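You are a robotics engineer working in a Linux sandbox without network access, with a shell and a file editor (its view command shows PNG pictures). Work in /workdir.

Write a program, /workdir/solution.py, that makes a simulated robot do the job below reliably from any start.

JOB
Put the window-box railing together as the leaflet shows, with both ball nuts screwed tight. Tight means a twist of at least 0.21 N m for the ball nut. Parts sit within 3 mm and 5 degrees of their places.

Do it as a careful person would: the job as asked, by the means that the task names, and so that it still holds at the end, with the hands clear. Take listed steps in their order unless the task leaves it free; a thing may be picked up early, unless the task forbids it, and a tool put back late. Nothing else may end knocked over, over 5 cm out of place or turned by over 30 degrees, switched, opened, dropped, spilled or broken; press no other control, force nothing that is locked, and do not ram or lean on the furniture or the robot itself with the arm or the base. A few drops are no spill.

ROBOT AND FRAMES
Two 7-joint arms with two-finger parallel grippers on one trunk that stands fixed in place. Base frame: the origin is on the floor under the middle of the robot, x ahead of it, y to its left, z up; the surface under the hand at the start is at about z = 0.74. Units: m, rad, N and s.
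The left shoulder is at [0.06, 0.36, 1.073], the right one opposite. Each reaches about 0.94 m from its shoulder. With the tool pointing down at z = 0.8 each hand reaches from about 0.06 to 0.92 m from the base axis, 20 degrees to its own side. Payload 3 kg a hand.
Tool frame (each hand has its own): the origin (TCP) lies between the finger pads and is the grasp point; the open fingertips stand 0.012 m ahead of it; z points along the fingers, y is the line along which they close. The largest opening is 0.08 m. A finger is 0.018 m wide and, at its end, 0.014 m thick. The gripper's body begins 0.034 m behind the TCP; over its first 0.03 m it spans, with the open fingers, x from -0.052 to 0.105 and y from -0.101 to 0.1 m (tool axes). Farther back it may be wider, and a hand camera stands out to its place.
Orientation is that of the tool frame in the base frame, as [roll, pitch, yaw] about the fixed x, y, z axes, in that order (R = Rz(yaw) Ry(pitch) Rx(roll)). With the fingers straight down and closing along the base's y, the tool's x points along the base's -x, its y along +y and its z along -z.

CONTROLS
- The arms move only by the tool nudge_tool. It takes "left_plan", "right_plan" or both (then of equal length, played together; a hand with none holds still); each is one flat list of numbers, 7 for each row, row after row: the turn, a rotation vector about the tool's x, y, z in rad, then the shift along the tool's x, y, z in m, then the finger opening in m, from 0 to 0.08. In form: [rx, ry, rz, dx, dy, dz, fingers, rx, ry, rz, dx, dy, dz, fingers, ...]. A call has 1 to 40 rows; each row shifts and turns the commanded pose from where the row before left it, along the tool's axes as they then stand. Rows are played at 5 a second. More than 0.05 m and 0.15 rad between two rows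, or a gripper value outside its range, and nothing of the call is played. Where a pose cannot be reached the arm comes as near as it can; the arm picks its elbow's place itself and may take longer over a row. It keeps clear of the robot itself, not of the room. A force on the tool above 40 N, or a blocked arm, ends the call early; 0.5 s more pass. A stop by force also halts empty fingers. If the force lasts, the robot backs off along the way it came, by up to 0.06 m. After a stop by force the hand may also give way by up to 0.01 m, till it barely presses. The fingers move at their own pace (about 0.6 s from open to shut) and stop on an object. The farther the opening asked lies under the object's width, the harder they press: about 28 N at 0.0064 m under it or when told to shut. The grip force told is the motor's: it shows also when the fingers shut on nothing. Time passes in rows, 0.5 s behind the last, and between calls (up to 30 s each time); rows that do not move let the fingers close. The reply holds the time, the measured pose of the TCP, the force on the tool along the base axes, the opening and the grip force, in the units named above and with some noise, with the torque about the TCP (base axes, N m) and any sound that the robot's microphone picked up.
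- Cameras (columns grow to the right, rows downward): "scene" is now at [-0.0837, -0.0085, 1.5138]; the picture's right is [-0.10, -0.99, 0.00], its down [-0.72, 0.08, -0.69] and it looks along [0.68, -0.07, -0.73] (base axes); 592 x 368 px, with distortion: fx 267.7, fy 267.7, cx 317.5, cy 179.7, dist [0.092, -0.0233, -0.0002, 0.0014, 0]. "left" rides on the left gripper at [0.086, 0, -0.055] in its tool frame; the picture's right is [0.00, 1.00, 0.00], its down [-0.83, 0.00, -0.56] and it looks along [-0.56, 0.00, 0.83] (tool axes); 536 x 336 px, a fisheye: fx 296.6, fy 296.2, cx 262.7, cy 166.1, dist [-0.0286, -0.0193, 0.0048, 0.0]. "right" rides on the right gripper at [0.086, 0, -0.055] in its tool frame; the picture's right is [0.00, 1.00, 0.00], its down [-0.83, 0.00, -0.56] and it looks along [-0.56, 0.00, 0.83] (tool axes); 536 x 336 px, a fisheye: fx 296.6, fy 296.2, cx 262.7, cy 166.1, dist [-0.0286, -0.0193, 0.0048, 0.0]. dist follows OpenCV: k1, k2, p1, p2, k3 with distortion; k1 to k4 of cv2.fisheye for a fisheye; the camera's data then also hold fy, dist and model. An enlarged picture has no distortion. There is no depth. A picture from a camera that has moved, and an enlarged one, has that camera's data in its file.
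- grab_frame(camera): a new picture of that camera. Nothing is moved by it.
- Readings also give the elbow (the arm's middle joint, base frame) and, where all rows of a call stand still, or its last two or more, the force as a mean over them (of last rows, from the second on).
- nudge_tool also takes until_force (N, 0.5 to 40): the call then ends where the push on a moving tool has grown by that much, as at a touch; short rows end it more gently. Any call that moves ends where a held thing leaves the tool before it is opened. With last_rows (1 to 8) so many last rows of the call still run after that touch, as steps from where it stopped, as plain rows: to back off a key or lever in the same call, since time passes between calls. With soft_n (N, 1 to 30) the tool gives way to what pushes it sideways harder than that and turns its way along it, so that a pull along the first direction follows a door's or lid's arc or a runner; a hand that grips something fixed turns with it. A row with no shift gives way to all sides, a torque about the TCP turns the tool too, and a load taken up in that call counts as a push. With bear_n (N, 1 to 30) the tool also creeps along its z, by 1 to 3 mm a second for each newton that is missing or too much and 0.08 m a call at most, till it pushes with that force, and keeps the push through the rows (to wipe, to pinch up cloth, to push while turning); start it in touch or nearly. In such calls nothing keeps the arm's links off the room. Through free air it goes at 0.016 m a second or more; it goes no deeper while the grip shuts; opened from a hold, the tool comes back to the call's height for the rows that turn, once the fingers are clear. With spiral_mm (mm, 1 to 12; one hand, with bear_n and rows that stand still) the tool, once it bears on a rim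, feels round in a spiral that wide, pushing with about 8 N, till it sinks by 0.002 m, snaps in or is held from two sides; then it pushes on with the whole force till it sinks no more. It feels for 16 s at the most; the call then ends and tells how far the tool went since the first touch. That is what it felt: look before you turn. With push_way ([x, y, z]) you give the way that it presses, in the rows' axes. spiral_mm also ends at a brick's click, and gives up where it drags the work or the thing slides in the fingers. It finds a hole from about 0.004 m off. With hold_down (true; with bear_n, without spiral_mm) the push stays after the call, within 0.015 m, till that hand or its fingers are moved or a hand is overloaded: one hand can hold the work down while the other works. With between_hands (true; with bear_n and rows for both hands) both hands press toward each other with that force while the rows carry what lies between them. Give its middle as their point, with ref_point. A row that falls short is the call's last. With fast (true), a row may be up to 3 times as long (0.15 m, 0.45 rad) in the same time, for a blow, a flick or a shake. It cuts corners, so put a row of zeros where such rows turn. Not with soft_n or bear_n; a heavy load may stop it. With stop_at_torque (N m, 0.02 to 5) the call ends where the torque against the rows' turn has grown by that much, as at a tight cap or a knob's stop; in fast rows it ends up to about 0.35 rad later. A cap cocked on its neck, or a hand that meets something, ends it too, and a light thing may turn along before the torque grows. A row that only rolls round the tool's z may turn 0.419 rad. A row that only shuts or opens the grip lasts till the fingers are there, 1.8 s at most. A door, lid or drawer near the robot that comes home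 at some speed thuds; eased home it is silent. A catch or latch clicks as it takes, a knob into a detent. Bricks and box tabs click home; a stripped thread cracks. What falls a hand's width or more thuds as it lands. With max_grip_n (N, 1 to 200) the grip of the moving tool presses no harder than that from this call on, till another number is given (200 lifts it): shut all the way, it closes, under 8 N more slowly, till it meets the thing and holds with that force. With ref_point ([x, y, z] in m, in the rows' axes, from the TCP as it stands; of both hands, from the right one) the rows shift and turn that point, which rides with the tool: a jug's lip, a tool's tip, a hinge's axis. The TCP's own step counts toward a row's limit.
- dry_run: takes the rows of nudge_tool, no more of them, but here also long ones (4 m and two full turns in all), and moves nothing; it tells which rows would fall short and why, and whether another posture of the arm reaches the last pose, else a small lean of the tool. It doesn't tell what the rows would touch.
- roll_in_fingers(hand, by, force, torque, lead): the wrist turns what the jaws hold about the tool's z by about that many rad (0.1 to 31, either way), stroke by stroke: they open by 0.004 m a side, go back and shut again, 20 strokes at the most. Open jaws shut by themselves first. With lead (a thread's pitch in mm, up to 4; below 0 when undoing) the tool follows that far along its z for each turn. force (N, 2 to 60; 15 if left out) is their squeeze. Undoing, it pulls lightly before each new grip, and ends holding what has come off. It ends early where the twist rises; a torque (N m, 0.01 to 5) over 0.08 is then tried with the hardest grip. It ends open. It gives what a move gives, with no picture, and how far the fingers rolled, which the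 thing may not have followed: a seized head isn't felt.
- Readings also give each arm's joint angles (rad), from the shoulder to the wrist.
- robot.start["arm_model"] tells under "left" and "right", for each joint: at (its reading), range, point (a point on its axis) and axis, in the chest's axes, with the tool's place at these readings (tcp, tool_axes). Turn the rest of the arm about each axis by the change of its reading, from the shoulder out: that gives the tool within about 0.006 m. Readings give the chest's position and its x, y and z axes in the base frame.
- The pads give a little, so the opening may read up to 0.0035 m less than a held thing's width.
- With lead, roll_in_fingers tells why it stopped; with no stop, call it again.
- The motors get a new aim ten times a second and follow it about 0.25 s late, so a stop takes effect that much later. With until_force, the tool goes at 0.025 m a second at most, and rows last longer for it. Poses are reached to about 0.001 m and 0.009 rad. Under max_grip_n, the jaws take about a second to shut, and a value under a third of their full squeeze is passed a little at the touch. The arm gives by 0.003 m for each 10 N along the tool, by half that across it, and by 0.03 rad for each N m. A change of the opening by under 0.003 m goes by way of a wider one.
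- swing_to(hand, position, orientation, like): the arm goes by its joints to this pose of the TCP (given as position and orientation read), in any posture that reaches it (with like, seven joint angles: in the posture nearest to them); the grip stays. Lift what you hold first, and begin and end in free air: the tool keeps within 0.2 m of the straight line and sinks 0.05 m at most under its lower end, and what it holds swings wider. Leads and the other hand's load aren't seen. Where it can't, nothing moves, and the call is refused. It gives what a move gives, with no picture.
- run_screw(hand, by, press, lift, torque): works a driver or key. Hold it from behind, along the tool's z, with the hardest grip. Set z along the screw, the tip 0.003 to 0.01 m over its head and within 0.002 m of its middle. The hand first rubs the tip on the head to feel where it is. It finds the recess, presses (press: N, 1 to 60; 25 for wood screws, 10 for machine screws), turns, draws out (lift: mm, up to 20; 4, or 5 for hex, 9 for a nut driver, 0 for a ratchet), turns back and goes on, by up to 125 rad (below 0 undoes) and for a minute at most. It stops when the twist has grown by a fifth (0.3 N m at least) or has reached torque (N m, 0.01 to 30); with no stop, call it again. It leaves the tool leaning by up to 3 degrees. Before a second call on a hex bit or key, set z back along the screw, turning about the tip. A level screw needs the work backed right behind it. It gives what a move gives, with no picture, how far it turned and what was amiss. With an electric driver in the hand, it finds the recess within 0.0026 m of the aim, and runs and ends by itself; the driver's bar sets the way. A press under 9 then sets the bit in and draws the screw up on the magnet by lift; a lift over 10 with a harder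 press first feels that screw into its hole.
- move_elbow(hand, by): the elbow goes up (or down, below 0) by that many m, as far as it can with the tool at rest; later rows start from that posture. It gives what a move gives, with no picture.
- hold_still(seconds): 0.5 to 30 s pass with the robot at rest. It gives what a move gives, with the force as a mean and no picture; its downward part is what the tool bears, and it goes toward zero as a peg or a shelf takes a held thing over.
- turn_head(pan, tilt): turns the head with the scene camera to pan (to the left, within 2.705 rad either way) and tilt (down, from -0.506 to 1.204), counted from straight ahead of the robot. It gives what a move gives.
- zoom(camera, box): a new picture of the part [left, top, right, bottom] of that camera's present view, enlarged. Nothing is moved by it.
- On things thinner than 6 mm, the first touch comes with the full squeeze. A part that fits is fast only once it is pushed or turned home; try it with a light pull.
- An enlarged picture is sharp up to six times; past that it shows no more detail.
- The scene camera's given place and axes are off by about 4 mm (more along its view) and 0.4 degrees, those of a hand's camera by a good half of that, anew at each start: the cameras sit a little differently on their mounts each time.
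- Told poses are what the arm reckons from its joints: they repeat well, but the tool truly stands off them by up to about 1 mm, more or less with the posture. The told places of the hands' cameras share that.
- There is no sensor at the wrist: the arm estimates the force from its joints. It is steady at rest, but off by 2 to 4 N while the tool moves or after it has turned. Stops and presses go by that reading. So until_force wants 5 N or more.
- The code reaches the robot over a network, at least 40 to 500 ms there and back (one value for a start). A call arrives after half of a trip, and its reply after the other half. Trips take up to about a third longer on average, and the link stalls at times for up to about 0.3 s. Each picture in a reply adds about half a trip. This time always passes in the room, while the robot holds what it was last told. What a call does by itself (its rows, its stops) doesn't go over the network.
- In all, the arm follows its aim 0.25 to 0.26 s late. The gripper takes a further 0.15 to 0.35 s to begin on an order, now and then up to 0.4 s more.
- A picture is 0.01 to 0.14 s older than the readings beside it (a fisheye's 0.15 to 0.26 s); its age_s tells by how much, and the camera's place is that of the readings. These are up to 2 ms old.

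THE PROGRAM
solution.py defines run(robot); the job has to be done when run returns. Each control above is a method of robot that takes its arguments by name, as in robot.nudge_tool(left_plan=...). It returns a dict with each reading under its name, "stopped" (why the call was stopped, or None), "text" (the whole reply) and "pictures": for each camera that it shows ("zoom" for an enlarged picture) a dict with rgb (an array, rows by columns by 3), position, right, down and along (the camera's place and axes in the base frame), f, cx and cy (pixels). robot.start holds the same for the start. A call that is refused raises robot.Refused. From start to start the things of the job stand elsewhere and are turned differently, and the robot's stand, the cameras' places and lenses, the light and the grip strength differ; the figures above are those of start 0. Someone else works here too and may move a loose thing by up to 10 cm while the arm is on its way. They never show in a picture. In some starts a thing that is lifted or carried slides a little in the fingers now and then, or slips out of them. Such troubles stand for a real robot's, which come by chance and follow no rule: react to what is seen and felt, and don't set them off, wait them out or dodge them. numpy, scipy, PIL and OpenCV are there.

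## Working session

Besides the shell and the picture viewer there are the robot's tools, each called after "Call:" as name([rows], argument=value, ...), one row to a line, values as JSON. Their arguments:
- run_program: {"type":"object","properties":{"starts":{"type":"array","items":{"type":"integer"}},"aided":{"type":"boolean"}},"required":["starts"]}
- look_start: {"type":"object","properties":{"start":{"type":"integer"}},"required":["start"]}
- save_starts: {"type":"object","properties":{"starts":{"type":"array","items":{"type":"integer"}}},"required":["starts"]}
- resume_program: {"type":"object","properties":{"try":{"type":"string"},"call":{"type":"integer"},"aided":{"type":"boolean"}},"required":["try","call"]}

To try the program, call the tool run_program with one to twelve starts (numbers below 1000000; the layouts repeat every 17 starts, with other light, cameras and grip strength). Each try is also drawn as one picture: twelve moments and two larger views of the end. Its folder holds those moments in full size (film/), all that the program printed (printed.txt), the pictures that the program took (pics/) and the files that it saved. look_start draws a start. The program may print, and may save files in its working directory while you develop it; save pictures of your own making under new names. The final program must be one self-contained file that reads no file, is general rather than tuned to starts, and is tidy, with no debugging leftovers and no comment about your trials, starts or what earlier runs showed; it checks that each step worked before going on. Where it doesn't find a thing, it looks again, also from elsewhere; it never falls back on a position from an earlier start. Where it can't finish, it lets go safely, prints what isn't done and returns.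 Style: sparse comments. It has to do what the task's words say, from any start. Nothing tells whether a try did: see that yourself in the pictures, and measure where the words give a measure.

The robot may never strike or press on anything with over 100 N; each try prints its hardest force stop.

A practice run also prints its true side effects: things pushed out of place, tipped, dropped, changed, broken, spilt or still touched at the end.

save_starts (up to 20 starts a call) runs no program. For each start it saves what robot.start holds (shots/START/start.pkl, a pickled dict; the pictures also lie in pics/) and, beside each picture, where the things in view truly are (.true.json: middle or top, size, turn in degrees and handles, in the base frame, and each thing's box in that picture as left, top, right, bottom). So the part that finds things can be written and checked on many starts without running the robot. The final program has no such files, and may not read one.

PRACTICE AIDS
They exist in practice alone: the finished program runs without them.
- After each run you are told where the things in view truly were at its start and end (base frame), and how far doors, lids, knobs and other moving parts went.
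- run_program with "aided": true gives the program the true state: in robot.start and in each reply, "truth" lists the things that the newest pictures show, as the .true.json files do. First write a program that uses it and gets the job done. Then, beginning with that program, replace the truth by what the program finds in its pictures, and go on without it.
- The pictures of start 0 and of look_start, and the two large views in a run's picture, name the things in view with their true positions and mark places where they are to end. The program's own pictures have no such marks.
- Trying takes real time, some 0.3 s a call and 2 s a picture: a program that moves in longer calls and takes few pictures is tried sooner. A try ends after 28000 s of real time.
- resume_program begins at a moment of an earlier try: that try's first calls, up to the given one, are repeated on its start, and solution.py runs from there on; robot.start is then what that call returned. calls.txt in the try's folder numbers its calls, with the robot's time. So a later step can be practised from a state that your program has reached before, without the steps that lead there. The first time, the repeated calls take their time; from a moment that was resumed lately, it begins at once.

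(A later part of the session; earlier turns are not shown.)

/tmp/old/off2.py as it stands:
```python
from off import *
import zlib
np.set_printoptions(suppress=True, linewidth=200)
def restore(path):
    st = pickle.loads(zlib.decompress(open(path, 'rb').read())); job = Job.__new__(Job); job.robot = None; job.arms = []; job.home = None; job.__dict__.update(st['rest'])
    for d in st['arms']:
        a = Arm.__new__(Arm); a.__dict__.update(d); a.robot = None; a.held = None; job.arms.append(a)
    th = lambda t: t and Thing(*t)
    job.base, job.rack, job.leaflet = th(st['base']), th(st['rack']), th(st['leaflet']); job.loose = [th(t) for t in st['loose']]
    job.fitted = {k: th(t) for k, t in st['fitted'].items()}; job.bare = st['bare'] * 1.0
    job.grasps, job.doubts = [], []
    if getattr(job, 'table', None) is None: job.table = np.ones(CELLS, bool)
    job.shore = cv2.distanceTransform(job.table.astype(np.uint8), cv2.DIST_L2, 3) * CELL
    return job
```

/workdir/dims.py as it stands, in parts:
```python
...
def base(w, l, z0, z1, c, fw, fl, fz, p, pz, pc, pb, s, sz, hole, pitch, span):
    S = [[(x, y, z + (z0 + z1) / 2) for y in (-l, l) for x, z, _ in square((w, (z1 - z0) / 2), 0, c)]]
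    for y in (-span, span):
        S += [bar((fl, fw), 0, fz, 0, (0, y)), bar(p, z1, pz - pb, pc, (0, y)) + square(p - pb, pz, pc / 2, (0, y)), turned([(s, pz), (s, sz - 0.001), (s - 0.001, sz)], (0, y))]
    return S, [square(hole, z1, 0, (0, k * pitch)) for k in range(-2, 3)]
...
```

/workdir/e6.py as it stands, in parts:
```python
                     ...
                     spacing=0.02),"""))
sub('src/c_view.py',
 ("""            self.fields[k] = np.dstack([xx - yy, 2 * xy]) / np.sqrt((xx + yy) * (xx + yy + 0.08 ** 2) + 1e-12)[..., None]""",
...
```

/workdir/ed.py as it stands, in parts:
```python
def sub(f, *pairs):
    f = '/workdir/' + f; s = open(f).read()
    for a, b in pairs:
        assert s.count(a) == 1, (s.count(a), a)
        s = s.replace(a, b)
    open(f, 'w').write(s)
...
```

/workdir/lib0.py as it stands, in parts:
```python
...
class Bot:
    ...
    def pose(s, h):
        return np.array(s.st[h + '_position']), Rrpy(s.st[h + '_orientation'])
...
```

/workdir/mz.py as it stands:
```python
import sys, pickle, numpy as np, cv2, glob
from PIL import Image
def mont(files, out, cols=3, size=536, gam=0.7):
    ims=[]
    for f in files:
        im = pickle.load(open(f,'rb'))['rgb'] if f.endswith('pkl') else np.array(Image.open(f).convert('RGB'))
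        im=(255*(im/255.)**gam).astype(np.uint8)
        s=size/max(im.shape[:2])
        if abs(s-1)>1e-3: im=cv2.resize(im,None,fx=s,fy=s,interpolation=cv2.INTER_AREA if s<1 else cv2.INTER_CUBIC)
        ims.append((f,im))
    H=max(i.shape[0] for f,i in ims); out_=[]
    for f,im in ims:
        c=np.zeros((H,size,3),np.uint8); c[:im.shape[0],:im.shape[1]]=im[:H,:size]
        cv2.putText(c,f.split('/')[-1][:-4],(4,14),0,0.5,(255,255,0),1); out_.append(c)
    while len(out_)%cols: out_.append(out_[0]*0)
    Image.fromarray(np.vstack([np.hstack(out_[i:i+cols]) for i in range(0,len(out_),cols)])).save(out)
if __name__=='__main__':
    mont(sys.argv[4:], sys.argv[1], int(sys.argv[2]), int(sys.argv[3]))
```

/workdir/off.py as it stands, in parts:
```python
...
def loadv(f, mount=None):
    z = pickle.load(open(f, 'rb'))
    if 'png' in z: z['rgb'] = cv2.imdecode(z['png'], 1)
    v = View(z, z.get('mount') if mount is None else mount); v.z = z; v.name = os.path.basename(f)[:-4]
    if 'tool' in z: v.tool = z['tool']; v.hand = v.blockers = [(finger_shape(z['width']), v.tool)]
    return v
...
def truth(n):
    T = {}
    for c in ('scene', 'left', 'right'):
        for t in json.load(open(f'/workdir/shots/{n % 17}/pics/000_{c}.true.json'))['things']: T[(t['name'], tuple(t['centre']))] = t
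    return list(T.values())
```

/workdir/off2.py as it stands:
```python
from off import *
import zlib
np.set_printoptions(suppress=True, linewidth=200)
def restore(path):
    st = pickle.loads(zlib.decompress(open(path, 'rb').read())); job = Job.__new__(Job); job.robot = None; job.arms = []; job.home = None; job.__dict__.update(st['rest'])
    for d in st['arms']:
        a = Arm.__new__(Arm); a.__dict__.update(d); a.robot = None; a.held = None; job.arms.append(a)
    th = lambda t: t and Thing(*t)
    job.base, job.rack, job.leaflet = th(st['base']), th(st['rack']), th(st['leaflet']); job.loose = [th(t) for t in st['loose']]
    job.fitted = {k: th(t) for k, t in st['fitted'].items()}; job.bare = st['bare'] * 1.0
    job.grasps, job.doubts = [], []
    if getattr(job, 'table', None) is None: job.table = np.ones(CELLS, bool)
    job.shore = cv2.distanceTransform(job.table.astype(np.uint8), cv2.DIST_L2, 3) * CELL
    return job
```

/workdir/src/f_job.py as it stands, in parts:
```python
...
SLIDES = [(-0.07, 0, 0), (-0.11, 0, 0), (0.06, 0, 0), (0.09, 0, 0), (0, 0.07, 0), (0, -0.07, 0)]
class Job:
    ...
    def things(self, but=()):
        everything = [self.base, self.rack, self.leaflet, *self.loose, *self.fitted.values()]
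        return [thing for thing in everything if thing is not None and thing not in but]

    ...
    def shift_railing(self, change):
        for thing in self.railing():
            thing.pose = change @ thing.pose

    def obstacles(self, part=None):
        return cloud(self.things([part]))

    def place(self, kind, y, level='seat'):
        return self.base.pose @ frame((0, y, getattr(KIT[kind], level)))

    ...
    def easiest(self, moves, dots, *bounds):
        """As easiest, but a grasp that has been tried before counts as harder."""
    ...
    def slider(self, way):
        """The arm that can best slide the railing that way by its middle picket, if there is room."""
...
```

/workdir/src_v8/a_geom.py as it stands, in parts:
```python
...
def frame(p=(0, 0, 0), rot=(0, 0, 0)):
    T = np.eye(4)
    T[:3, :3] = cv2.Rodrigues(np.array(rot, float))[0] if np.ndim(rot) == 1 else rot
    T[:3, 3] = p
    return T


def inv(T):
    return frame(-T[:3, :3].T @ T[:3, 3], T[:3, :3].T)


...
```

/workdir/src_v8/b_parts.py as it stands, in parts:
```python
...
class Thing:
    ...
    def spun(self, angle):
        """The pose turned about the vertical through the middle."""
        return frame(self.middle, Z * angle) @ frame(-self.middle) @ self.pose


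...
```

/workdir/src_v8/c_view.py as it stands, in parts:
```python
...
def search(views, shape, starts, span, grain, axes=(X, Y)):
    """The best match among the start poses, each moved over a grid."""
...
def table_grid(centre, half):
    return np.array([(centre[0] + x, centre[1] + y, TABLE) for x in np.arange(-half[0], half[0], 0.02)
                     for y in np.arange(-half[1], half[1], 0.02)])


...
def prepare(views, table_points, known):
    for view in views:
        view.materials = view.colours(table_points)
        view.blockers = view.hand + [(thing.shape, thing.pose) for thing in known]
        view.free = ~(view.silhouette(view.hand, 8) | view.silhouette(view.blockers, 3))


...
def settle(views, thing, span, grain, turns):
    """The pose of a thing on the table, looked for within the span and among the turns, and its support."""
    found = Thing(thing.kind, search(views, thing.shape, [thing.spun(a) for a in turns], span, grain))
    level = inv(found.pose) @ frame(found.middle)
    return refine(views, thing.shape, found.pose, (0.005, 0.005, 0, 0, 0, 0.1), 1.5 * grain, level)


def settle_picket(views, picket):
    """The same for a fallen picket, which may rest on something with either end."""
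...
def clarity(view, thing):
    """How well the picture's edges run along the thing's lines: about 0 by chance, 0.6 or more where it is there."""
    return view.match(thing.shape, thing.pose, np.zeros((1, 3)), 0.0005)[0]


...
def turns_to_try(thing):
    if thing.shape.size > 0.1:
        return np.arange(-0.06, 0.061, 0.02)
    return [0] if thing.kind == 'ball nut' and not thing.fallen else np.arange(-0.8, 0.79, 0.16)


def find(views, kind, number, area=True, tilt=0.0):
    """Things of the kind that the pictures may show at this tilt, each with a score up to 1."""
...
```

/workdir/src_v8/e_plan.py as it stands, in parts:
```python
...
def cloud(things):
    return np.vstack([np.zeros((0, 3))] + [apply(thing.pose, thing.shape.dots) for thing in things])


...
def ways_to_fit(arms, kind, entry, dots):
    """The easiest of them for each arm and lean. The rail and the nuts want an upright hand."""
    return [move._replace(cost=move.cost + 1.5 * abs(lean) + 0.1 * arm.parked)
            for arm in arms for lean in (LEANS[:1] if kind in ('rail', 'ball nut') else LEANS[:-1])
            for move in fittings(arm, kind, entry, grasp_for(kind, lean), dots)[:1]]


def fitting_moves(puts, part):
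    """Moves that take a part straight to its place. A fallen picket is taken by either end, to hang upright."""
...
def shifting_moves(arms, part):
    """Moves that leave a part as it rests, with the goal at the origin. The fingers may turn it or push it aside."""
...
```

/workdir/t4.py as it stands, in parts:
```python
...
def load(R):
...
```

View /workdir/m.png

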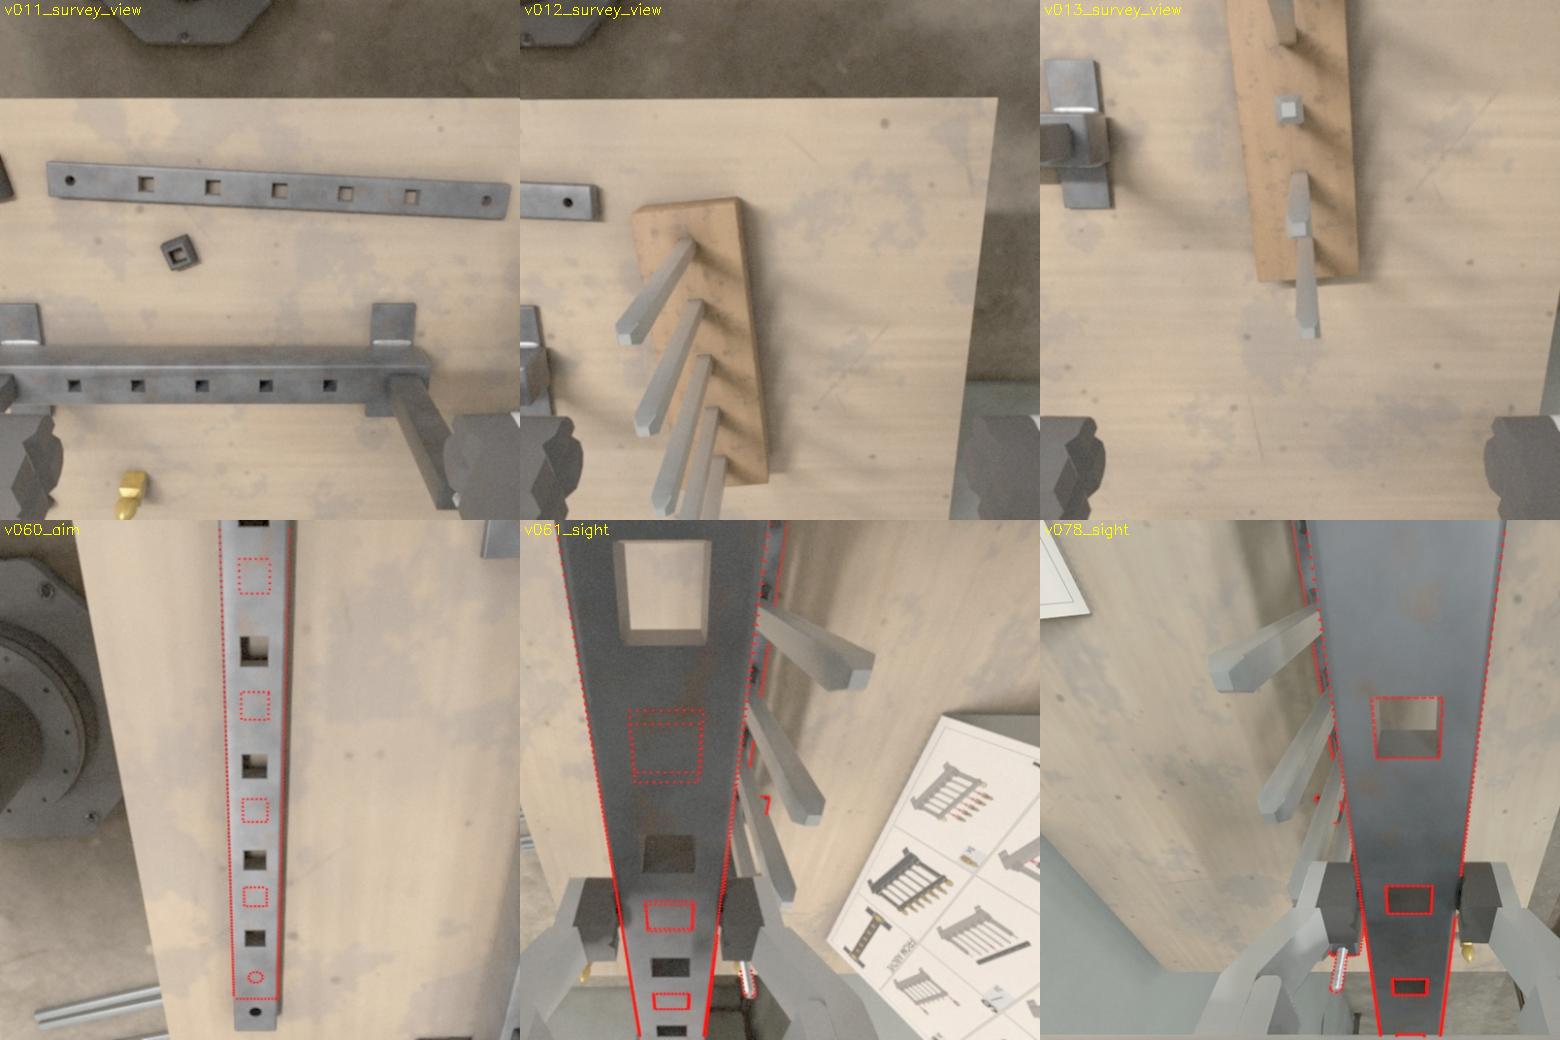

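```bash
cd /workdir && cat > e10.py <<'EOF'
from ed import sub
sub('src/c_view.py', ('''    found = Thing(thing.kind, search(views, thing.shape, [thing.spun(a) for a in turns], span, grain))
''', '''    found = Thing(thing.kind, search(views, thing.shape, [thing.spun(a) for a in turns], span, grain))
    if thing.kind == 'rail':
        # Its long edges fit anywhere; only the holes and ends tell its place lengthwise.
        along = [found.pose @ frame(Y * y) for y in np.arange(-0.09, 0.091, 0.002)]
        found.pose = search(views, thing.shape, along, 0, 0.002)
'''))
EOF
python3 e10.py && cat > t53.py <<'EOF'
from off2 import *
import re
# aim pictures of the rail, from wrong starts
for run in sorted(glob.glob('runs/0[234]*')):
    if not os.path.exists(run + '/log.txt') or int(run[5:8]) < 27: continue
    for m in re.finditer(r'fit (v\d+_aim) settle rail', open(run + '/log.txt').read()):
        v = loadv(f'{run}/{m.group(1)}.pkl'); things = [Thing(*t) for t in v.z['things']]
        rail = next(t for t in things if t.kind == 'rail'); prepare([v], table_grid(things[0].pose[:2, 3], (0.21, 0.5)), [t for t in things if t is not rail])
        out = []; t0 = time.time()
        for d in (0, 0.02, -0.028, 0.056, -0.056, 0.08):
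            T, s = settle([v], Thing('rail', rail.pose @ frame(Y * d)), 0.006, 0.001, turns_to_try(rail))
            out.append(f'{(inv(rail.pose) @ T)[1, 3] * 1000:6.1f}/{s:.2f}')
        print(run[5:], m.group(1), *out, f'cl {clarity(v, Thing("rail", T)):.2f} {(time.time() - t0) / 6:.1f}s', flush=True)
EOF
python3 t53.py
```

```text
027_start18 v068_aim   -1.0/0.95   -1.0/0.95   -1.0/0.95   -1.0/0.95   -1.0/0.95   -1.0/0.95 cl 0.83 0.3s
027_start18 v070_aim   -0.0/0.85    0.0/0.85   -0.0/0.85   -0.0/0.85    0.0/0.85    0.0/0.85 cl 0.87 0.3s
027_start20 v048_aim   -0.0/0.84   -0.0/0.84   -0.0/0.84   -0.0/0.84   -0.0/0.84   -0.0/0.84 cl 0.85 0.3s
027_start20 v070_aim    1.1/0.99    1.1/0.99    1.1/0.99    1.1/0.99    1.1/0.99    1.1/0.99 cl 0.83 0.3s
027_start20 v072_aim   -0.0/0.74   -0.0/0.75   -0.0/0.75   -0.0/0.74   -0.0/0.74   -0.0/0.75 cl 0.85 0.3s
027_start23 v077_aim    1.1/0.99    1.1/0.99    1.1/0.99    1.1/0.99    1.1/0.99    1.1/0.99 cl 0.82 0.3s
027_start25 v079_aim   -0.3/0.96   -0.3/0.96   -0.3/0.96   -0.3/0.96   -0.3/0.96   -0.3/0.96 cl 0.85 0.3s
027_start28 v093_aim   50.9/0.24  106.6/0.24   51.1/0.23  106.0/0.28    8.1/0.18  163.9/0.26 cl 0.18 0.3s
027_start28 v095_aim    0.1/0.90    0.1/0.89   56.1/0.84   56.1/0.84    0.1/0.89   56.1/0.84 cl 0.80 0.3s
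027_start30 v030_aim   -0.1/0.81   -0.1/0.81   -0.1/0.81   -0.1/0.81   -0.1/0.77   -0.1/0.81 cl 0.85 0.3s
028_start34 v060_aim   -0.3/0.93   -0.3/0.93   -0.3/0.93   -0.3/0.93   -0.3/0.93   -0.3/0.93 cl 0.82 0.3s
028_start35 v069_aim   -0.3/0.96   -0.3/0.96   -0.3/0.96   -0.3/0.96   -0.3/0.96   -0.3/0.96 cl 0.85 0.3s
028_start36 v070_aim    0.0/0.90    0.0/0.90    0.0/0.90    0.0/0.90    0.0/0.90    0.0/0.90 cl 0.79 0.3s
028_start37 v063_aim    0.0/0.98    0.0/0.98    0.0/0.98    0.0/0.98    0.0/0.98    0.0/0.98 cl 0.82 0.3s
028_start39 v059_aim    0.6/0.98    0.6/0.98    0.6/0.98    0.6/0.98    0.6/0.98    0.6/0.98 cl 0.81 0.3s
028_start41 v062_aim   -0.1/0.94   -0.1/0.94   -0.1/0.94   -0.1/0.94   -0.1/0.94   -0.2/0.94 cl 0.79 0.3s
028_start44 v028_aim   -1.5/0.97   -1.5/0.97   -1.5/0.97   -1.5/0.97   -1.5/0.97   -1.5/0.97 cl 0.83 0.3s
028_start44 v065_aim    0.6/0.96    0.6/0.96    0.6/0.96    0.6/0.96    0.6/0.96    0.6/0.96 cl 0.82 0.3s
028_start47 v027_aim    0.1/0.84    0.1/0.84    0.1/0.84    0.1/0.84    0.1/0.84    0.1/0.84 cl 0.86 0.3s
028_start47 v059_aim    0.3/0.69    0.3/0.69    0.3/0.69    0.3/0.69    0.3/0.69    0.3/0.69 cl 0.88 0.3s
028_start48 v030_aim    0.5/0.88    0.5/0.88    0.5/0.88    0.5/0.88    0.5/0.88    0.5/0.88 cl 0.83 0.3s
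028_start48 v065_aim    0.1/0.93    0.1/0.93    0.1/0.93    0.1/0.93    0.1/0.93    0.1/0.93 cl 0.80 0.3s
028_start49 v069_aim    0.8/0.98    0.8/0.98    0.8/0.98    0.8/0.98    0.8/0.98    0.8/0.98 cl 0.85 0.3s
031_start38 v096_aim   -0.2/0.97   -0.2/0.97   -0.2/0.97   -0.2/0.97   -0.2/0.97   -0.2/0.97 cl 0.82 0.3s
031_start40 v062_aim   -0.2/0.95   -0.2/0.95   -0.2/0.95   -0.2/0.95   -0.2/0.95   -0.2/0.95 cl 0.82 0.3s
031_start42 v060_aim    1.0/0.98    1.0/0.98    1.0/0.98    1.0/0.98    1.0/0.98    1.0/0.98 cl 0.83 0.3s
031_start43 v062_aim    0.2/0.85    0.2/0.85    0.2/0.85    0.2/0.85    0.2/0.86    0.2/0.85 cl 0.86 0.3s
031_start45 v061_aim   -0.3/0.93   -0.3/0.93   -0.3/0.93   -0.3/0.93   -0.3/0.93   -0.3/0.93 cl 0.79 0.3s
031_start46 v059_aim    0.3/0.87    0.3/0.87    0.3/0.87    0.3/0.87    0.3/0.87    0.3/0.87 cl 0.84 0.3s
031_start50 v065_aim   -0.6/0.96   -0.6/0.96   -0.6/0.96   -0.6/0.96   -0.6/0.96   -0.6/0.96 cl 0.83 0.3s
031_start51 v062_aim    1.3/0.90    1.3/0.90    1.3/0.90    1.3/0.90    1.3/0.90    1.3/0.90 cl 0.80 0.3s
031_start52 v062_aim    0.5/0.84    0.5/0.84    0.5/0.84    0.5/0.84    0.5/0.83    0.5/0.84 cl 0.84 0.3s
031_start53 v080_aim    0.1/0.64    0.1/0.60    0.1/0.64    0.1/0.64    0.1/0.64    0.1/0.64 cl 0.86 0.3s
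041_start64 v027_aim    0.1/0.88    0.1/0.88    0.1/0.88    0.1/0.88    0.1/0.88    0.1/0.88 cl 0.86 0.3s
041_start64 v062_aim   -0.2/0.70   -0.2/0.70   -0.2/0.70   -0.2/0.70   -0.2/0.70   -0.2/0.70 cl 0.87 0.3s
041_start65 v027_aim   -0.1/0.88   -0.1/0.88   -0.1/0.89   -0.1/0.88   -0.1/0.88   -0.1/0.88 cl 0.82 0.3s
041_start65 v061_aim   -0.9/0.98   -0.9/0.98   -0.9/0.98   -0.9/0.98   -0.9/0.98   -0.9/0.98 cl 0.83 0.3s
041_start66 v069_aim   -0.3/0.90   -0.3/0.90   -0.3/0.90   -0.3/0.90   -0.3/0.90   -0.3/0.90 cl 0.78 0.3s
041_start67 v060_aim   27.9/0.77   27.9/0.77  -28.0/0.80   27.9/0.77   27.9/0.77   27.9/0.77 cl 0.79 0.3s
041_start67 v067_aim   32.2/0.93   32.2/0.93   32.2/0.93   32.2/0.93   32.2/0.93   32.2/0.93 cl 0.82 0.3s
041_start67 v077_aim    0.2/0.93    0.2/0.93   -1.0/0.84    0.2/0.93    0.2/0.93    0.2/0.93 cl 0.82 0.3s
041_start68 v060_aim   -0.0/0.92   -0.0/0.92   -0.0/0.92   -0.0/0.92   -0.0/0.92   -0.0/0.92 cl 0.81 0.3s
041_start69 v062_aim    0.7/0.95    0.7/0.95    0.7/0.95    0.7/0.95    0.7/0.95    0.7/0.95 cl 0.84 0.3s
041_start70 v067_aim   -0.1/0.75   -0.1/0.74   -0.1/0.75   -0.1/0.75   -0.1/0.68   -0.1/0.74 cl 0.87 0.3s
041_start71 v060_aim    0.0/0.95    0.0/0.95    0.0/0.95    0.0/0.95    0.0/0.95    0.0/0.95 cl 0.80 0.3s
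041_start72 v071_aim    0.7/0.61    0.7/0.61    0.7/0.68    0.7/0.61    0.7/0.68    0.7/0.68 cl 0.86 0.3s
041_start73 v063_aim   -0.4/0.96   -0.4/0.96   -0.4/0.96   -0.4/0.96   -0.4/0.96   -0.4/0.96 cl 0.82 0.3s
```

```bash
cd /workdir && awk '/TROUBLE a picket slipped/{p=1} p' runs/027_start20/log.txt | grep -v "^  #\|^     \|^STATE" | head -24 | cut -c1-220; ls t*.py | tr '\n' ' '; grep -l "def survey\|survey" t*.py
```

```text
TROUBLE a picket slipped out of the fingers
recover
look_round
inspect picket collar [0.521  0.0937 0.7484] yaw 0 tilt 0
   -> 0.95 picket collar [0.5208 0.0934 0.7484] yaw 90 tilt 0 [-0.  0.  1.]
inspect picket [0.539  0.0235 0.7444] yaw -4 tilt 89
   -> 0.71 picket [0.5394 0.0234 0.7433] yaw -4 tilt 89 [-0.07 -1.    0.02]
  missing {}
   picket collar [0.5208 0.0934 0.7484] yaw 90 tilt 0
   picket [0.5394 0.0234 0.7433] yaw -4 tilt 89
   picket [0.4759 0.3305 0.8485] yaw 14 tilt 0
advance picket 0.056
take picket [0.4759 0.3305 0.8485] yaw 14 tilt 0 left cost 0.06 open 0.032 hand yaw 104 z [ 0.  0. -1.] > yaw -180 z [-0. -0. -1.] at [0.59  0.056 0.785]
insert
seated picket 0.056
   -> picket [0.591  0.0556 0.8507] yaw 0 tilt 0
advance picket 0.112
carry ball nut [0.4987 0.0021 0.7586] yaw -2 tilt 0 right cost 0.32 open 0.052 hand yaw -167 z [ 0.  0. -1.] > yaw -90 z [-0. -0. -1.] at [0.495 0.234 0.74 ] ball nut [0.4949 0.2344 0.7586] yaw 75 tilt 0
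take ball nut [0.4987 0.0021 0.7586] yaw -2 tilt 0 right cost 0.32 open 0.052 hand yaw -167 z [ 0.  0. -1.] > yaw -90 z [-0. -0. -1.] at [0.495 0.234 0.74 ]
set_down
advance picket 0.112
carry picket collar [0.5208 0.0934 0.7484] yaw 90 tilt 0 right cost 0.63 open 0.046 hand yaw 0 z [-0. -0. -1.] > yaw 0 z [-0. -0. -1.] at [0.395 0.269 0.74 ] picket collar [0.3948 0.2692 0.7484] yaw 90 tilt 0
take picket collar [0.5208 0.0934 0.7484] yaw 90 tilt 0 right cost 0.63 open 0.046 hand yaw 0 z [-0. -0. -1.] > yaw 0 z [-0. -0. -1.] at [0.395 0.269 0.74 ]
set_down
t1.py t10.py t11.py t12.py t13.py t14.py t15.py t16.py t17.py t18.py t19.py t2.py t20.py t21.py t22.py t23.py t24.py t25.py t26.py t27.py t28.py t29.py t3.py t30.py t31.py t32.py t33.py t34.py t35.py t36.py t37.py t38.py t39.py t4.py t40.py t41.py t42.py t5.py t50.py t51.py t52.py t53.py t6.py t7.py t8.py t9.py tri.py t28.py
t29.py
t35.py
t4.py
t40.py
t41.py
t5.py
t6.py
```

```bash
cd /workdir && sed -i 's/for y in np.arange(-0.09, 0.091, 0.002)\]/for y in np.arange(-4.5 * span, 4.5 * span, 0.002)]/' src/c_view.py && cat > t54.py <<'EOF'
from off2 import *
for run in sorted(glob.glob('runs/0[234]*'))[int(sys.argv[1])::2]:
    if not os.path.exists(run + '/log.txt') or int(run[5:8]) < 27: continue
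    S = sorted(glob.glob(run + '/s*.state'))
    fs = [f for f in sorted(glob.glob(run + '/v0[01]*_survey_view.pkl')) if int(os.path.basename(f)[1:4]) < 16]
    if not S or len(fs) < 8: continue
    job = restore(S[0]); mounts = {a.name: a.mount for a in job.arms}
    views = [loadv(f, mounts[pickle.load(open(f, 'rb'))['hand']]) for f in fs]
    old = next((t for t in job.loose if t.kind == 'rail'), None)
    job.loose = [t for t in job.loose if t.kind == 'picket']
    t0 = time.time(); found = find(job.prepare(views), 'rail', 4, job.table)
    true = np.array(next(t['centre'] for t in truth(int(run.split('start')[1])) if t['name'] == 'top rail'))
    print(run[5:], 'old', old and ((old.middle - true)[:2] * 1000).round(1), *[f'{s:.2f} {((t.middle - true)[:2] * 1000).round(1)}' for s, t in found[:3]], f'{time.time() - t0:.0f}s', flush=True)
EOF
python3 t54.py 0 > o1.txt 2>&1 & python3 t54.py 1 > o2.txt 2>&1; wait; cat o1.txt o2.txt
```

```text
027_start19 old [ 2.2 -0.6] 0.74 [ 2.2 -0.6] 0.74 [ 2.2 -0.6] 0.74 [ 2.2 -0.6] 2s
027_start22 old [1.7 1. ] 0.73 [1.7 1. ] 0.73 [1.7 1. ] 0.72 [1.7 1. ] 2s
027_start24 old [0.3 0.5] 0.85 [0.3 0.5] 0.85 [0.3 0.5] 0.85 [0.3 0.5] 3s
027_start27 old [1.  0.7] 0.69 [1.  0.7] 0.69 [1.  0.7] 0.69 [1.  0.7] 2s
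027_start30 old [ 1.1 -1. ] 0.73 [ 1.1 -1. ] 0.71 [ 0.9 -1.1] 0.62 [ 2.1 -1. ] 4s
027_start32 old [0.5 0.2] 0.76 [0.5 0.2] 0.76 [0.5 0.2] 0.76 [0.5 0.2] 3s
028_start35 old [-0.2  0. ] 0.92 [-0.2  0. ] 0.92 [-0.2  0. ] 0.92 [-0.2  0. ] 2s
028_start37 old [2. 0.] 0.73 [2. 0.] 0.73 [2. 0.] 0.73 [2. 0.] 2s
028_start41 old [0.3 1.3] 0.77 [0.3 1.3] 0.77 [0.3 1.3] 0.77 [0.3 1.3] 2s
028_start47 old [-0.3 -1. ] 0.80 [-0.3 -1. ] 0.80 [-0.3 -1. ] 0.78 [-0.1 -1.1] 4s
028_start49 old [2.  0.6] 0.74 [2.  0.6] 0.73 [2.  0.6] 0.73 [2.  0.6] 2s
031_start40 old [-0.2 -0.3] 0.84 [-0.2 -0.3] 0.84 [-0.2 -0.3] 0.74 [-0.3 -0.3] 2s
031_start43 old [-0.8 -0.6] 0.84 [-0.8 -0.6] 0.83 [-0.8 -0.6] 0.83 [-0.8 -0.6] 3s
031_start46 old [ 2.3 -0.3] 0.75 [ 2.3 -0.3] 0.75 [ 2.3 -0.3] 0.75 [ 2.3 -0.3] 2s
031_start51 old [ 1.6 -0.6] 0.74 [ 1.6 -0.6] 0.73 [ 1.6 -0.6] 0.73 [ 1.6 -0.6] 2s
031_start53 old [ 1.3 -0.6] 0.71 [ 1.3 -0.6] 0.71 [ 1.3 -0.6] 0.71 [ 1.3 -0.6] 2s
041_start65 old [0.4 1.1] 0.72 [0.4 1.1] 0.72 [0.4 1.1] 0.72 [0.4 1.1] 2s
041_start67 old [ 1.7 29.6] 0.71 [0.4 1. ] 0.70 [0.4 1.1] 0.70 [0.4 1.1] 2s
041_start69 old [0.1 0.1] 0.92 [0.1 0.1] 0.92 [0.1 0.1] 0.92 [0.1 0.1] 2s
041_start71 old [2.3 0.4] 0.75 [2.3 0.4] 0.75 [2.3 0.4] 0.75 [2.3 0.4] 2s
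041_start73 old [1.5 1.1] 0.68 [1.4 1.1] 0.68 [1.5 1.1] 0.68 [1.5 1.1] 3s
027_start18 old [0.1 1.4] 0.91 [0.1 1.4] 0.91 [0.1 1.4] 0.91 [0.1 1.4] 2s
027_start20 old [ 1.9 -0.6] 0.81 [ 1.9 -0.6] 0.81 [ 1.9 -0.6] 0.80 [ 1.9 -0.6] 2s
027_start23 old [-1.  -0.1] 0.69 [-1.  -0.1] 0.67 [-1.  -0.1] 0.62 [-1.  -0.1] 3s
027_start25 old [1.1 1.9] 0.75 [1.1 2. ] 0.74 [1.2 2. ] 0.73 [1.4 2. ] 2s
027_start28 old [1.6 0.3] 0.72 [1.6 0.3] 0.72 [1.6 0.3] 0.71 [1.6 0.3] 2s
027_start31 old [0.4 1.4] 0.73 [0.4 1.4] 0.73 [0.4 1.4] 0.73 [0.4 1.4] 2s
028_start34 old [ 2.1 -0.1] 0.63 [ 2.1 -0.1] 0.55 [ 2.4 -0.1] 0.55 [ 2.4 -0.1] 2s
028_start36 old [ 1.4 -0.2] 0.70 [ 1.4 -0.2] 0.70 [ 1.4 -0.2] 0.70 [ 1.4 -0.2] 2s
028_start39 old [ 0.7 -0.3] 0.69 [ 0.7 -0.3] 0.69 [ 0.7 -0.3] 0.69 [ 0.7 -0.3] 2s
028_start44 old [0.8 0.3] 0.68 [0.8 0.3] 0.68 [0.8 0.3] 0.68 [0.8 0.3] 3s
028_start48 old [ 0.2 -0.1] 0.64 [ 0.2 -0. ] 0.64 [ 0.2 -0. ] 0.64 [ 0.2 -0. ] 2s
031_start38 old [-0.2  0.7] 0.79 [-0.2  0.7] 0.78 [-0.2  0.7] 0.78 [-0.2  0.7] 2s
031_start42 old [1.9 0.5] 0.74 [1.9 0.5] 0.74 [2.  0.5] 0.71 [2.1 0.5] 2s
031_start45 old [1.6 1.5] 0.73 [1.6 1.5] 0.73 [1.6 1.5] 0.73 [1.6 1.5] 3s
031_start50 old [1.1 0.3] 0.67 [1.1 0.3] 0.66 [1.1 0.3] 0.66 [1.1 0.3] 2s
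031_start52 old [1.2 0.8] 0.89 [1.2 0.8] 0.89 [1.2 0.8] 0.89 [1.2 0.8] 3s
035_start55 old [1.  0.1] 0.73 [1.  0.1] 0.71 [0.9 0.1] 0.71 [0.9 0.1] 2s
041_start64 old [-0.2 -0.4] 0.74 [-0.2 -0.4] 0.74 [-0.2 -0.4] 0.69 [ 0.5 -0.4] 4s
041_start66 old [ 0.6 -0.1] 0.75 [ 0.6 -0.1] 0.75 [ 0.6 -0.1] 0.72 [ 0.6 -0.1] 2s
041_start68 old [1.1 0.7] 0.69 [1.1 0.7] 0.69 [1.1 0.7] 0.69 [1.  0.7] 3s
041_start70 old [ 0.9 -0.2] 0.78 [ 0.9 -0.2] 0.78 [ 0.9 -0.2] 0.78 [ 0.9 -0.2] 2s
041_start72 old [ 0.6 -0.7] 0.68 [ 0.6 -0.7] 0.68 [ 0.6 -0.7] 0.68 [ 0.6 -0.7] 2s
```

```bash
cd /workdir && awk '/TROUBLE a picket slipped/{p=1} p' runs/027_start20/log.txt | grep -v "^  #\|^     \|^STATE" | sed -n 25,50p | cut -c1-220; ls runs/041_start70/*.state; cat t12.py | head -60
```

```text
advance picket 0.112
carry rail [ 0.4469 -0.0006  0.747 ] yaw 0 tilt 0 left cost 0.27 open 0.049 hand yaw 90 z [ 0. -0. -1.] > yaw -180 z [-0. -0. -1.] at [0.544 0.48  0.74 ] rail [0.5443 0.4795 0.747 ] yaw 90 tilt 0
take rail [ 0.4469 -0.0006  0.747 ] yaw 0 tilt 0 left cost 0.27 open 0.049 hand yaw 90 z [ 0. -0. -1.] > yaw -180 z [-0. -0. -1.] at [0.544 0.48  0.74 ]
set_down
advance picket 0.112
TROUBLE no picket can be reached
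recover
look_round
inspect picket [0.5384 0.0235 0.7455] yaw -4 tilt 89
   -> 0.6 picket [0.5384 0.0237 0.7458] yaw -4 tilt 89 [-0.07 -1.    0.02]
  missing {}
   picket [0.5384 0.0237 0.7458] yaw -4 tilt 89
advance picket 0.112
TROUBLE no picket can be reached
recover
look_round
inspect picket [0.5383 0.0235 0.7457] yaw -4 tilt 89
   -> 0.64 picket [0.5385 0.0238 0.7453] yaw -4 tilt 89 [-0.07 -1.    0.02]
  missing {}
   picket [0.5385 0.0238 0.7453] yaw -4 tilt 89
advance picket 0.112
TROUBLE no picket can be reached
recover
look_round
inspect picket [0.5384 0.0234 0.7454] yaw -4 tilt 90
   -> 0.61 picket [0.5385 0.0238 0.7454] yaw -4 tilt 89 [-0.07 -1.    0.02]
runs/041_start70/s0065.state
runs/041_start70/s0086.state
runs/041_start70/s0108.state
runs/041_start70/s0122.state
runs/041_start70/s0135.state
runs/041_start70/s0154.state
runs/041_start70/s0171.state
runs/041_start70/s0189.state
runs/041_start70/s0206.state
runs/041_start70/s0220.state
runs/041_start70/s0236.state
runs/041_start70/s0247.state
runs/041_start70/s0271.state
runs/041_start70/s0285.state
runs/041_start70/s0302.state
runs/041_start70/s0308.state
runs/041_start70/s0313.state
runs/041_start70/s0318.state
from off2 import *
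def dry(path):
    job = restore(path); t = time.time(); job.grasps, job.doubts = [], []
    if getattr(job, 'table', None) is None: job.table = np.ones(CELLS, bool)
    for a in job.arms: a.parked = True
    out = []
    def d(move): return f"{move.part.kind[0:2] if 'collar' not in move.part.kind else move.part.kind[:2] + 'c'}{move.arm.name[0].upper()}{move.cost:.1f}"
    def route(move, T):
        a = move.arm; a.pose = shifted(move.source @ move.grasp, Z * lift_for(move)); a.joints = a.solve(a.pose); t = time.time()
        boxes = hand_boxes(KIT[move.part.kind].width, apply(inv(move.grasp), move.part.shape.dots))
        r = low_route(a, T, a.solve(T), boxes, job.obstacles(move.part), job.inland)
        if r is None: return f'(HIGH {time.time() - t:.1f}s)'
        low = [s for s in r if abs(s[2, 3] - r[0][2, 3]) < 1e-4]; v = low[-1]; L = sum(norm((b - a)[:3, 3]) for a, b in zip(r, r[1:]))
        return f'(z{(r[0][2, 3] - a.pose[2, 3] + 0.015) * 100:.0f} L{L * 100:.0f} y{np.degrees(wrap(yaw_of(v) - yaw_of(T))):.0f}:{(v[:2, 3] - T[:2, 3])[0] * 100:.0f},{(v[:2, 3] - T[:2, 3])[1] * 100:.0f}' + (f' {time.time() - t:.1f}s' if time.time() - t > 1 else '') + ')'
    def fit_(move, y):
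        out.append(d(move) + route(move, shifted(job.place(move.part.kind, y, 'entry'), Z * 0.025 - 0.055 * X * (move.part.kind == 'rail')) @ frame(rot=(inv(job.base.pose) @ move.goal)[:3, :3]) @ move.grasp)); job.loose.remove(move.part); job.fitted[move.part.kind, y] = Thing(move.part.kind, job.place(move.part.kind, y))
        for a in job.arms: a.parked = a is not move.arm
    def carry(move, there):
        out.append(f"[{d(move)}{route(move, shifted(move.goal, Z * 0.05) @ move.grasp)} {(move.part.middle - job.base.pose[:3, 3])[:2].round(2)}>{(there.middle - job.base.pose[:3, 3])[:2].round(2)} t{time.time() - t:.0f}]"); move.part.pose = there.pose
        if len(out) > 45: raise Trouble('loop')
    job.fit, job.carry = fit_, carry
    try:
        for kind in KIT:
            for y in KIT[kind].places:
                while (kind, y) not in job.fitted: job.advance(kind, y)
    except Trouble as e: out.append(f'TROUBLE {e} {[(p.middle - job.base.pose[:3, 3])[:2].round(3) for p in job.loose if p.kind == kind]}')
    print(path.split('/')[1], job.base.pose[:2, 3].round(2), ' '.join(out), f'{time.time() - t:.0f}s', flush=True)
if __name__ == '__main__':
    for n in sys.argv[1:]:
        dry(sorted(glob.glob(f'runs/02[278]_start{n}/s*.state') or glob.glob(f'runs/01[79]_start{n}/s*.state') or glob.glob(f'runs/009_start{n}/s*.state'))[0])
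```

```bash
cd /workdir && cat > t55.py <<'EOF'
from off2 import *
job = restore(sys.argv[1])
for t in job.things(): print(t.kind, (t.middle - job.base.pose[:3, 3]).round(3), round(np.degrees(t.tilt)))
parts = [p for p in job.loose if p.kind == 'picket' and p.fallen]
for way in np.array(SLIDES):
    t0 = time.time(); arm = job.slider(way)
    job.shift_railing(frame(way))
    m = easiest(shifting_moves(job.arms, parts[0]), job.obstacles(parts[0]))[:1]
    puts = ways_to_fit(job.arms, 'picket', job.place('picket', 0.112, 'entry'), cloud(job.things(parts)))
    f = easiest(fitting_moves(puts, parts[0]), job.obstacles(parts[0]))[:1]
    job.shift_railing(frame(-way))
    print(way, arm and arm.name, m and round(m[0].cost, 2), f and round(f[0].cost, 2), f'{time.time() - t0:.0f}s')
EOF
python3 t55.py runs/041_start70/s0302.state
```

```text
base [-0.    -0.     0.103] 0
rack [-0.024  0.333  0.02 ] 0
leaflet [ 0.289 -0.35   0.128] 0
rail [-0.045  0.48   0.007] 0
picket collar [-0.07  -0.358  0.008] 0
picket collar [-0.219 -0.221  0.008] 0
picket collar [-0.149 -0.285  0.008] 0
picket collar [ 0.153 -0.327  0.008] 0
finial [ 0.109 -0.442  0.028] 0
finial [ 0.105 -0.01   0.028] 0
finial [-0.218 -0.051  0.028] 0
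finial [-0.127 -0.378  0.028] 0
ball nut [-0.051 -0.292  0.019] 0
finial [-0.17  -0.221  0.028] 0
ball nut [-0.132 -0.471  0.019] 0
picket collar [-0.195  0.165  0.008] 0
picket [-0.063  0.033 -0.   ] 90
post collar [-0.    -0.174  0.055] 0
post collar [-0.001  0.176  0.055] 0
picket [ 0.    -0.112  0.111] 0
picket [ 0.    -0.056  0.111] 0
picket [0.    0.    0.111] 0
picket [-0.001  0.056  0.11 ] 1
[-0.07  0.    0.  ] None [] [] 7s
[-0.11  0.    0.  ] None [] [] 7s
[0.06 0.   0.  ] None 0.4 0.39 1s
[0.09 0.   0.  ] None 0.0 0.0 1s
[0.   0.07 0.  ] None [] [] 7s
[ 0.   -0.07  0.  ] None [] [] 7s
```

```bash
cd /workdir && ls runs/041_start70/*.jpg | sed -n 38,80p | xargs -n1 basename | tr '\n' ' '; python3 mz.py m.png 3 520 runs/041_start70/v038*.jpg runs/041_start70/v039*.jpg runs/041_start70/v040*.jpg runs/041_start70/v043*.jpg runs/041_start70/v045*.jpg runs/041_start70/v046*.jpg
```

```text
v038_survey_view.jpg v039_inspect.jpg v040_inspect.jpg v041_survey_view.jpg v042_aim.jpg v043_survey_view.jpg v044_survey_view.jpg v045_survey_view.jpg v046_inspect.jpg v047_inspect.jpg v048_aim.jpg v049_sight.jpg v050_seated.jpg v051_aim.jpg v052_survey_view.jpg v053_inspect.jpg v054_inspect.jpg v055_aim.jpg v056_survey_view.jpg v057_inspect.jpg v058_inspect.jpg v059_inspect.jpg v060_survey_view.jpg v061_inspect.jpg v062_inspect.jpg v063_survey_view.jpg v064_inspect.jpg v065_inspect.jpg v066_aim.jpg v067_aim.jpg v068_survey_view.jpg v069_inspect.jpg v070_inspect.jpg v071_survey_view.jpg v072_inspect.jpg v073_inspect.jpg v074_survey_view.jpg v075_inspect.jpg v076_inspect.jpg 
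```

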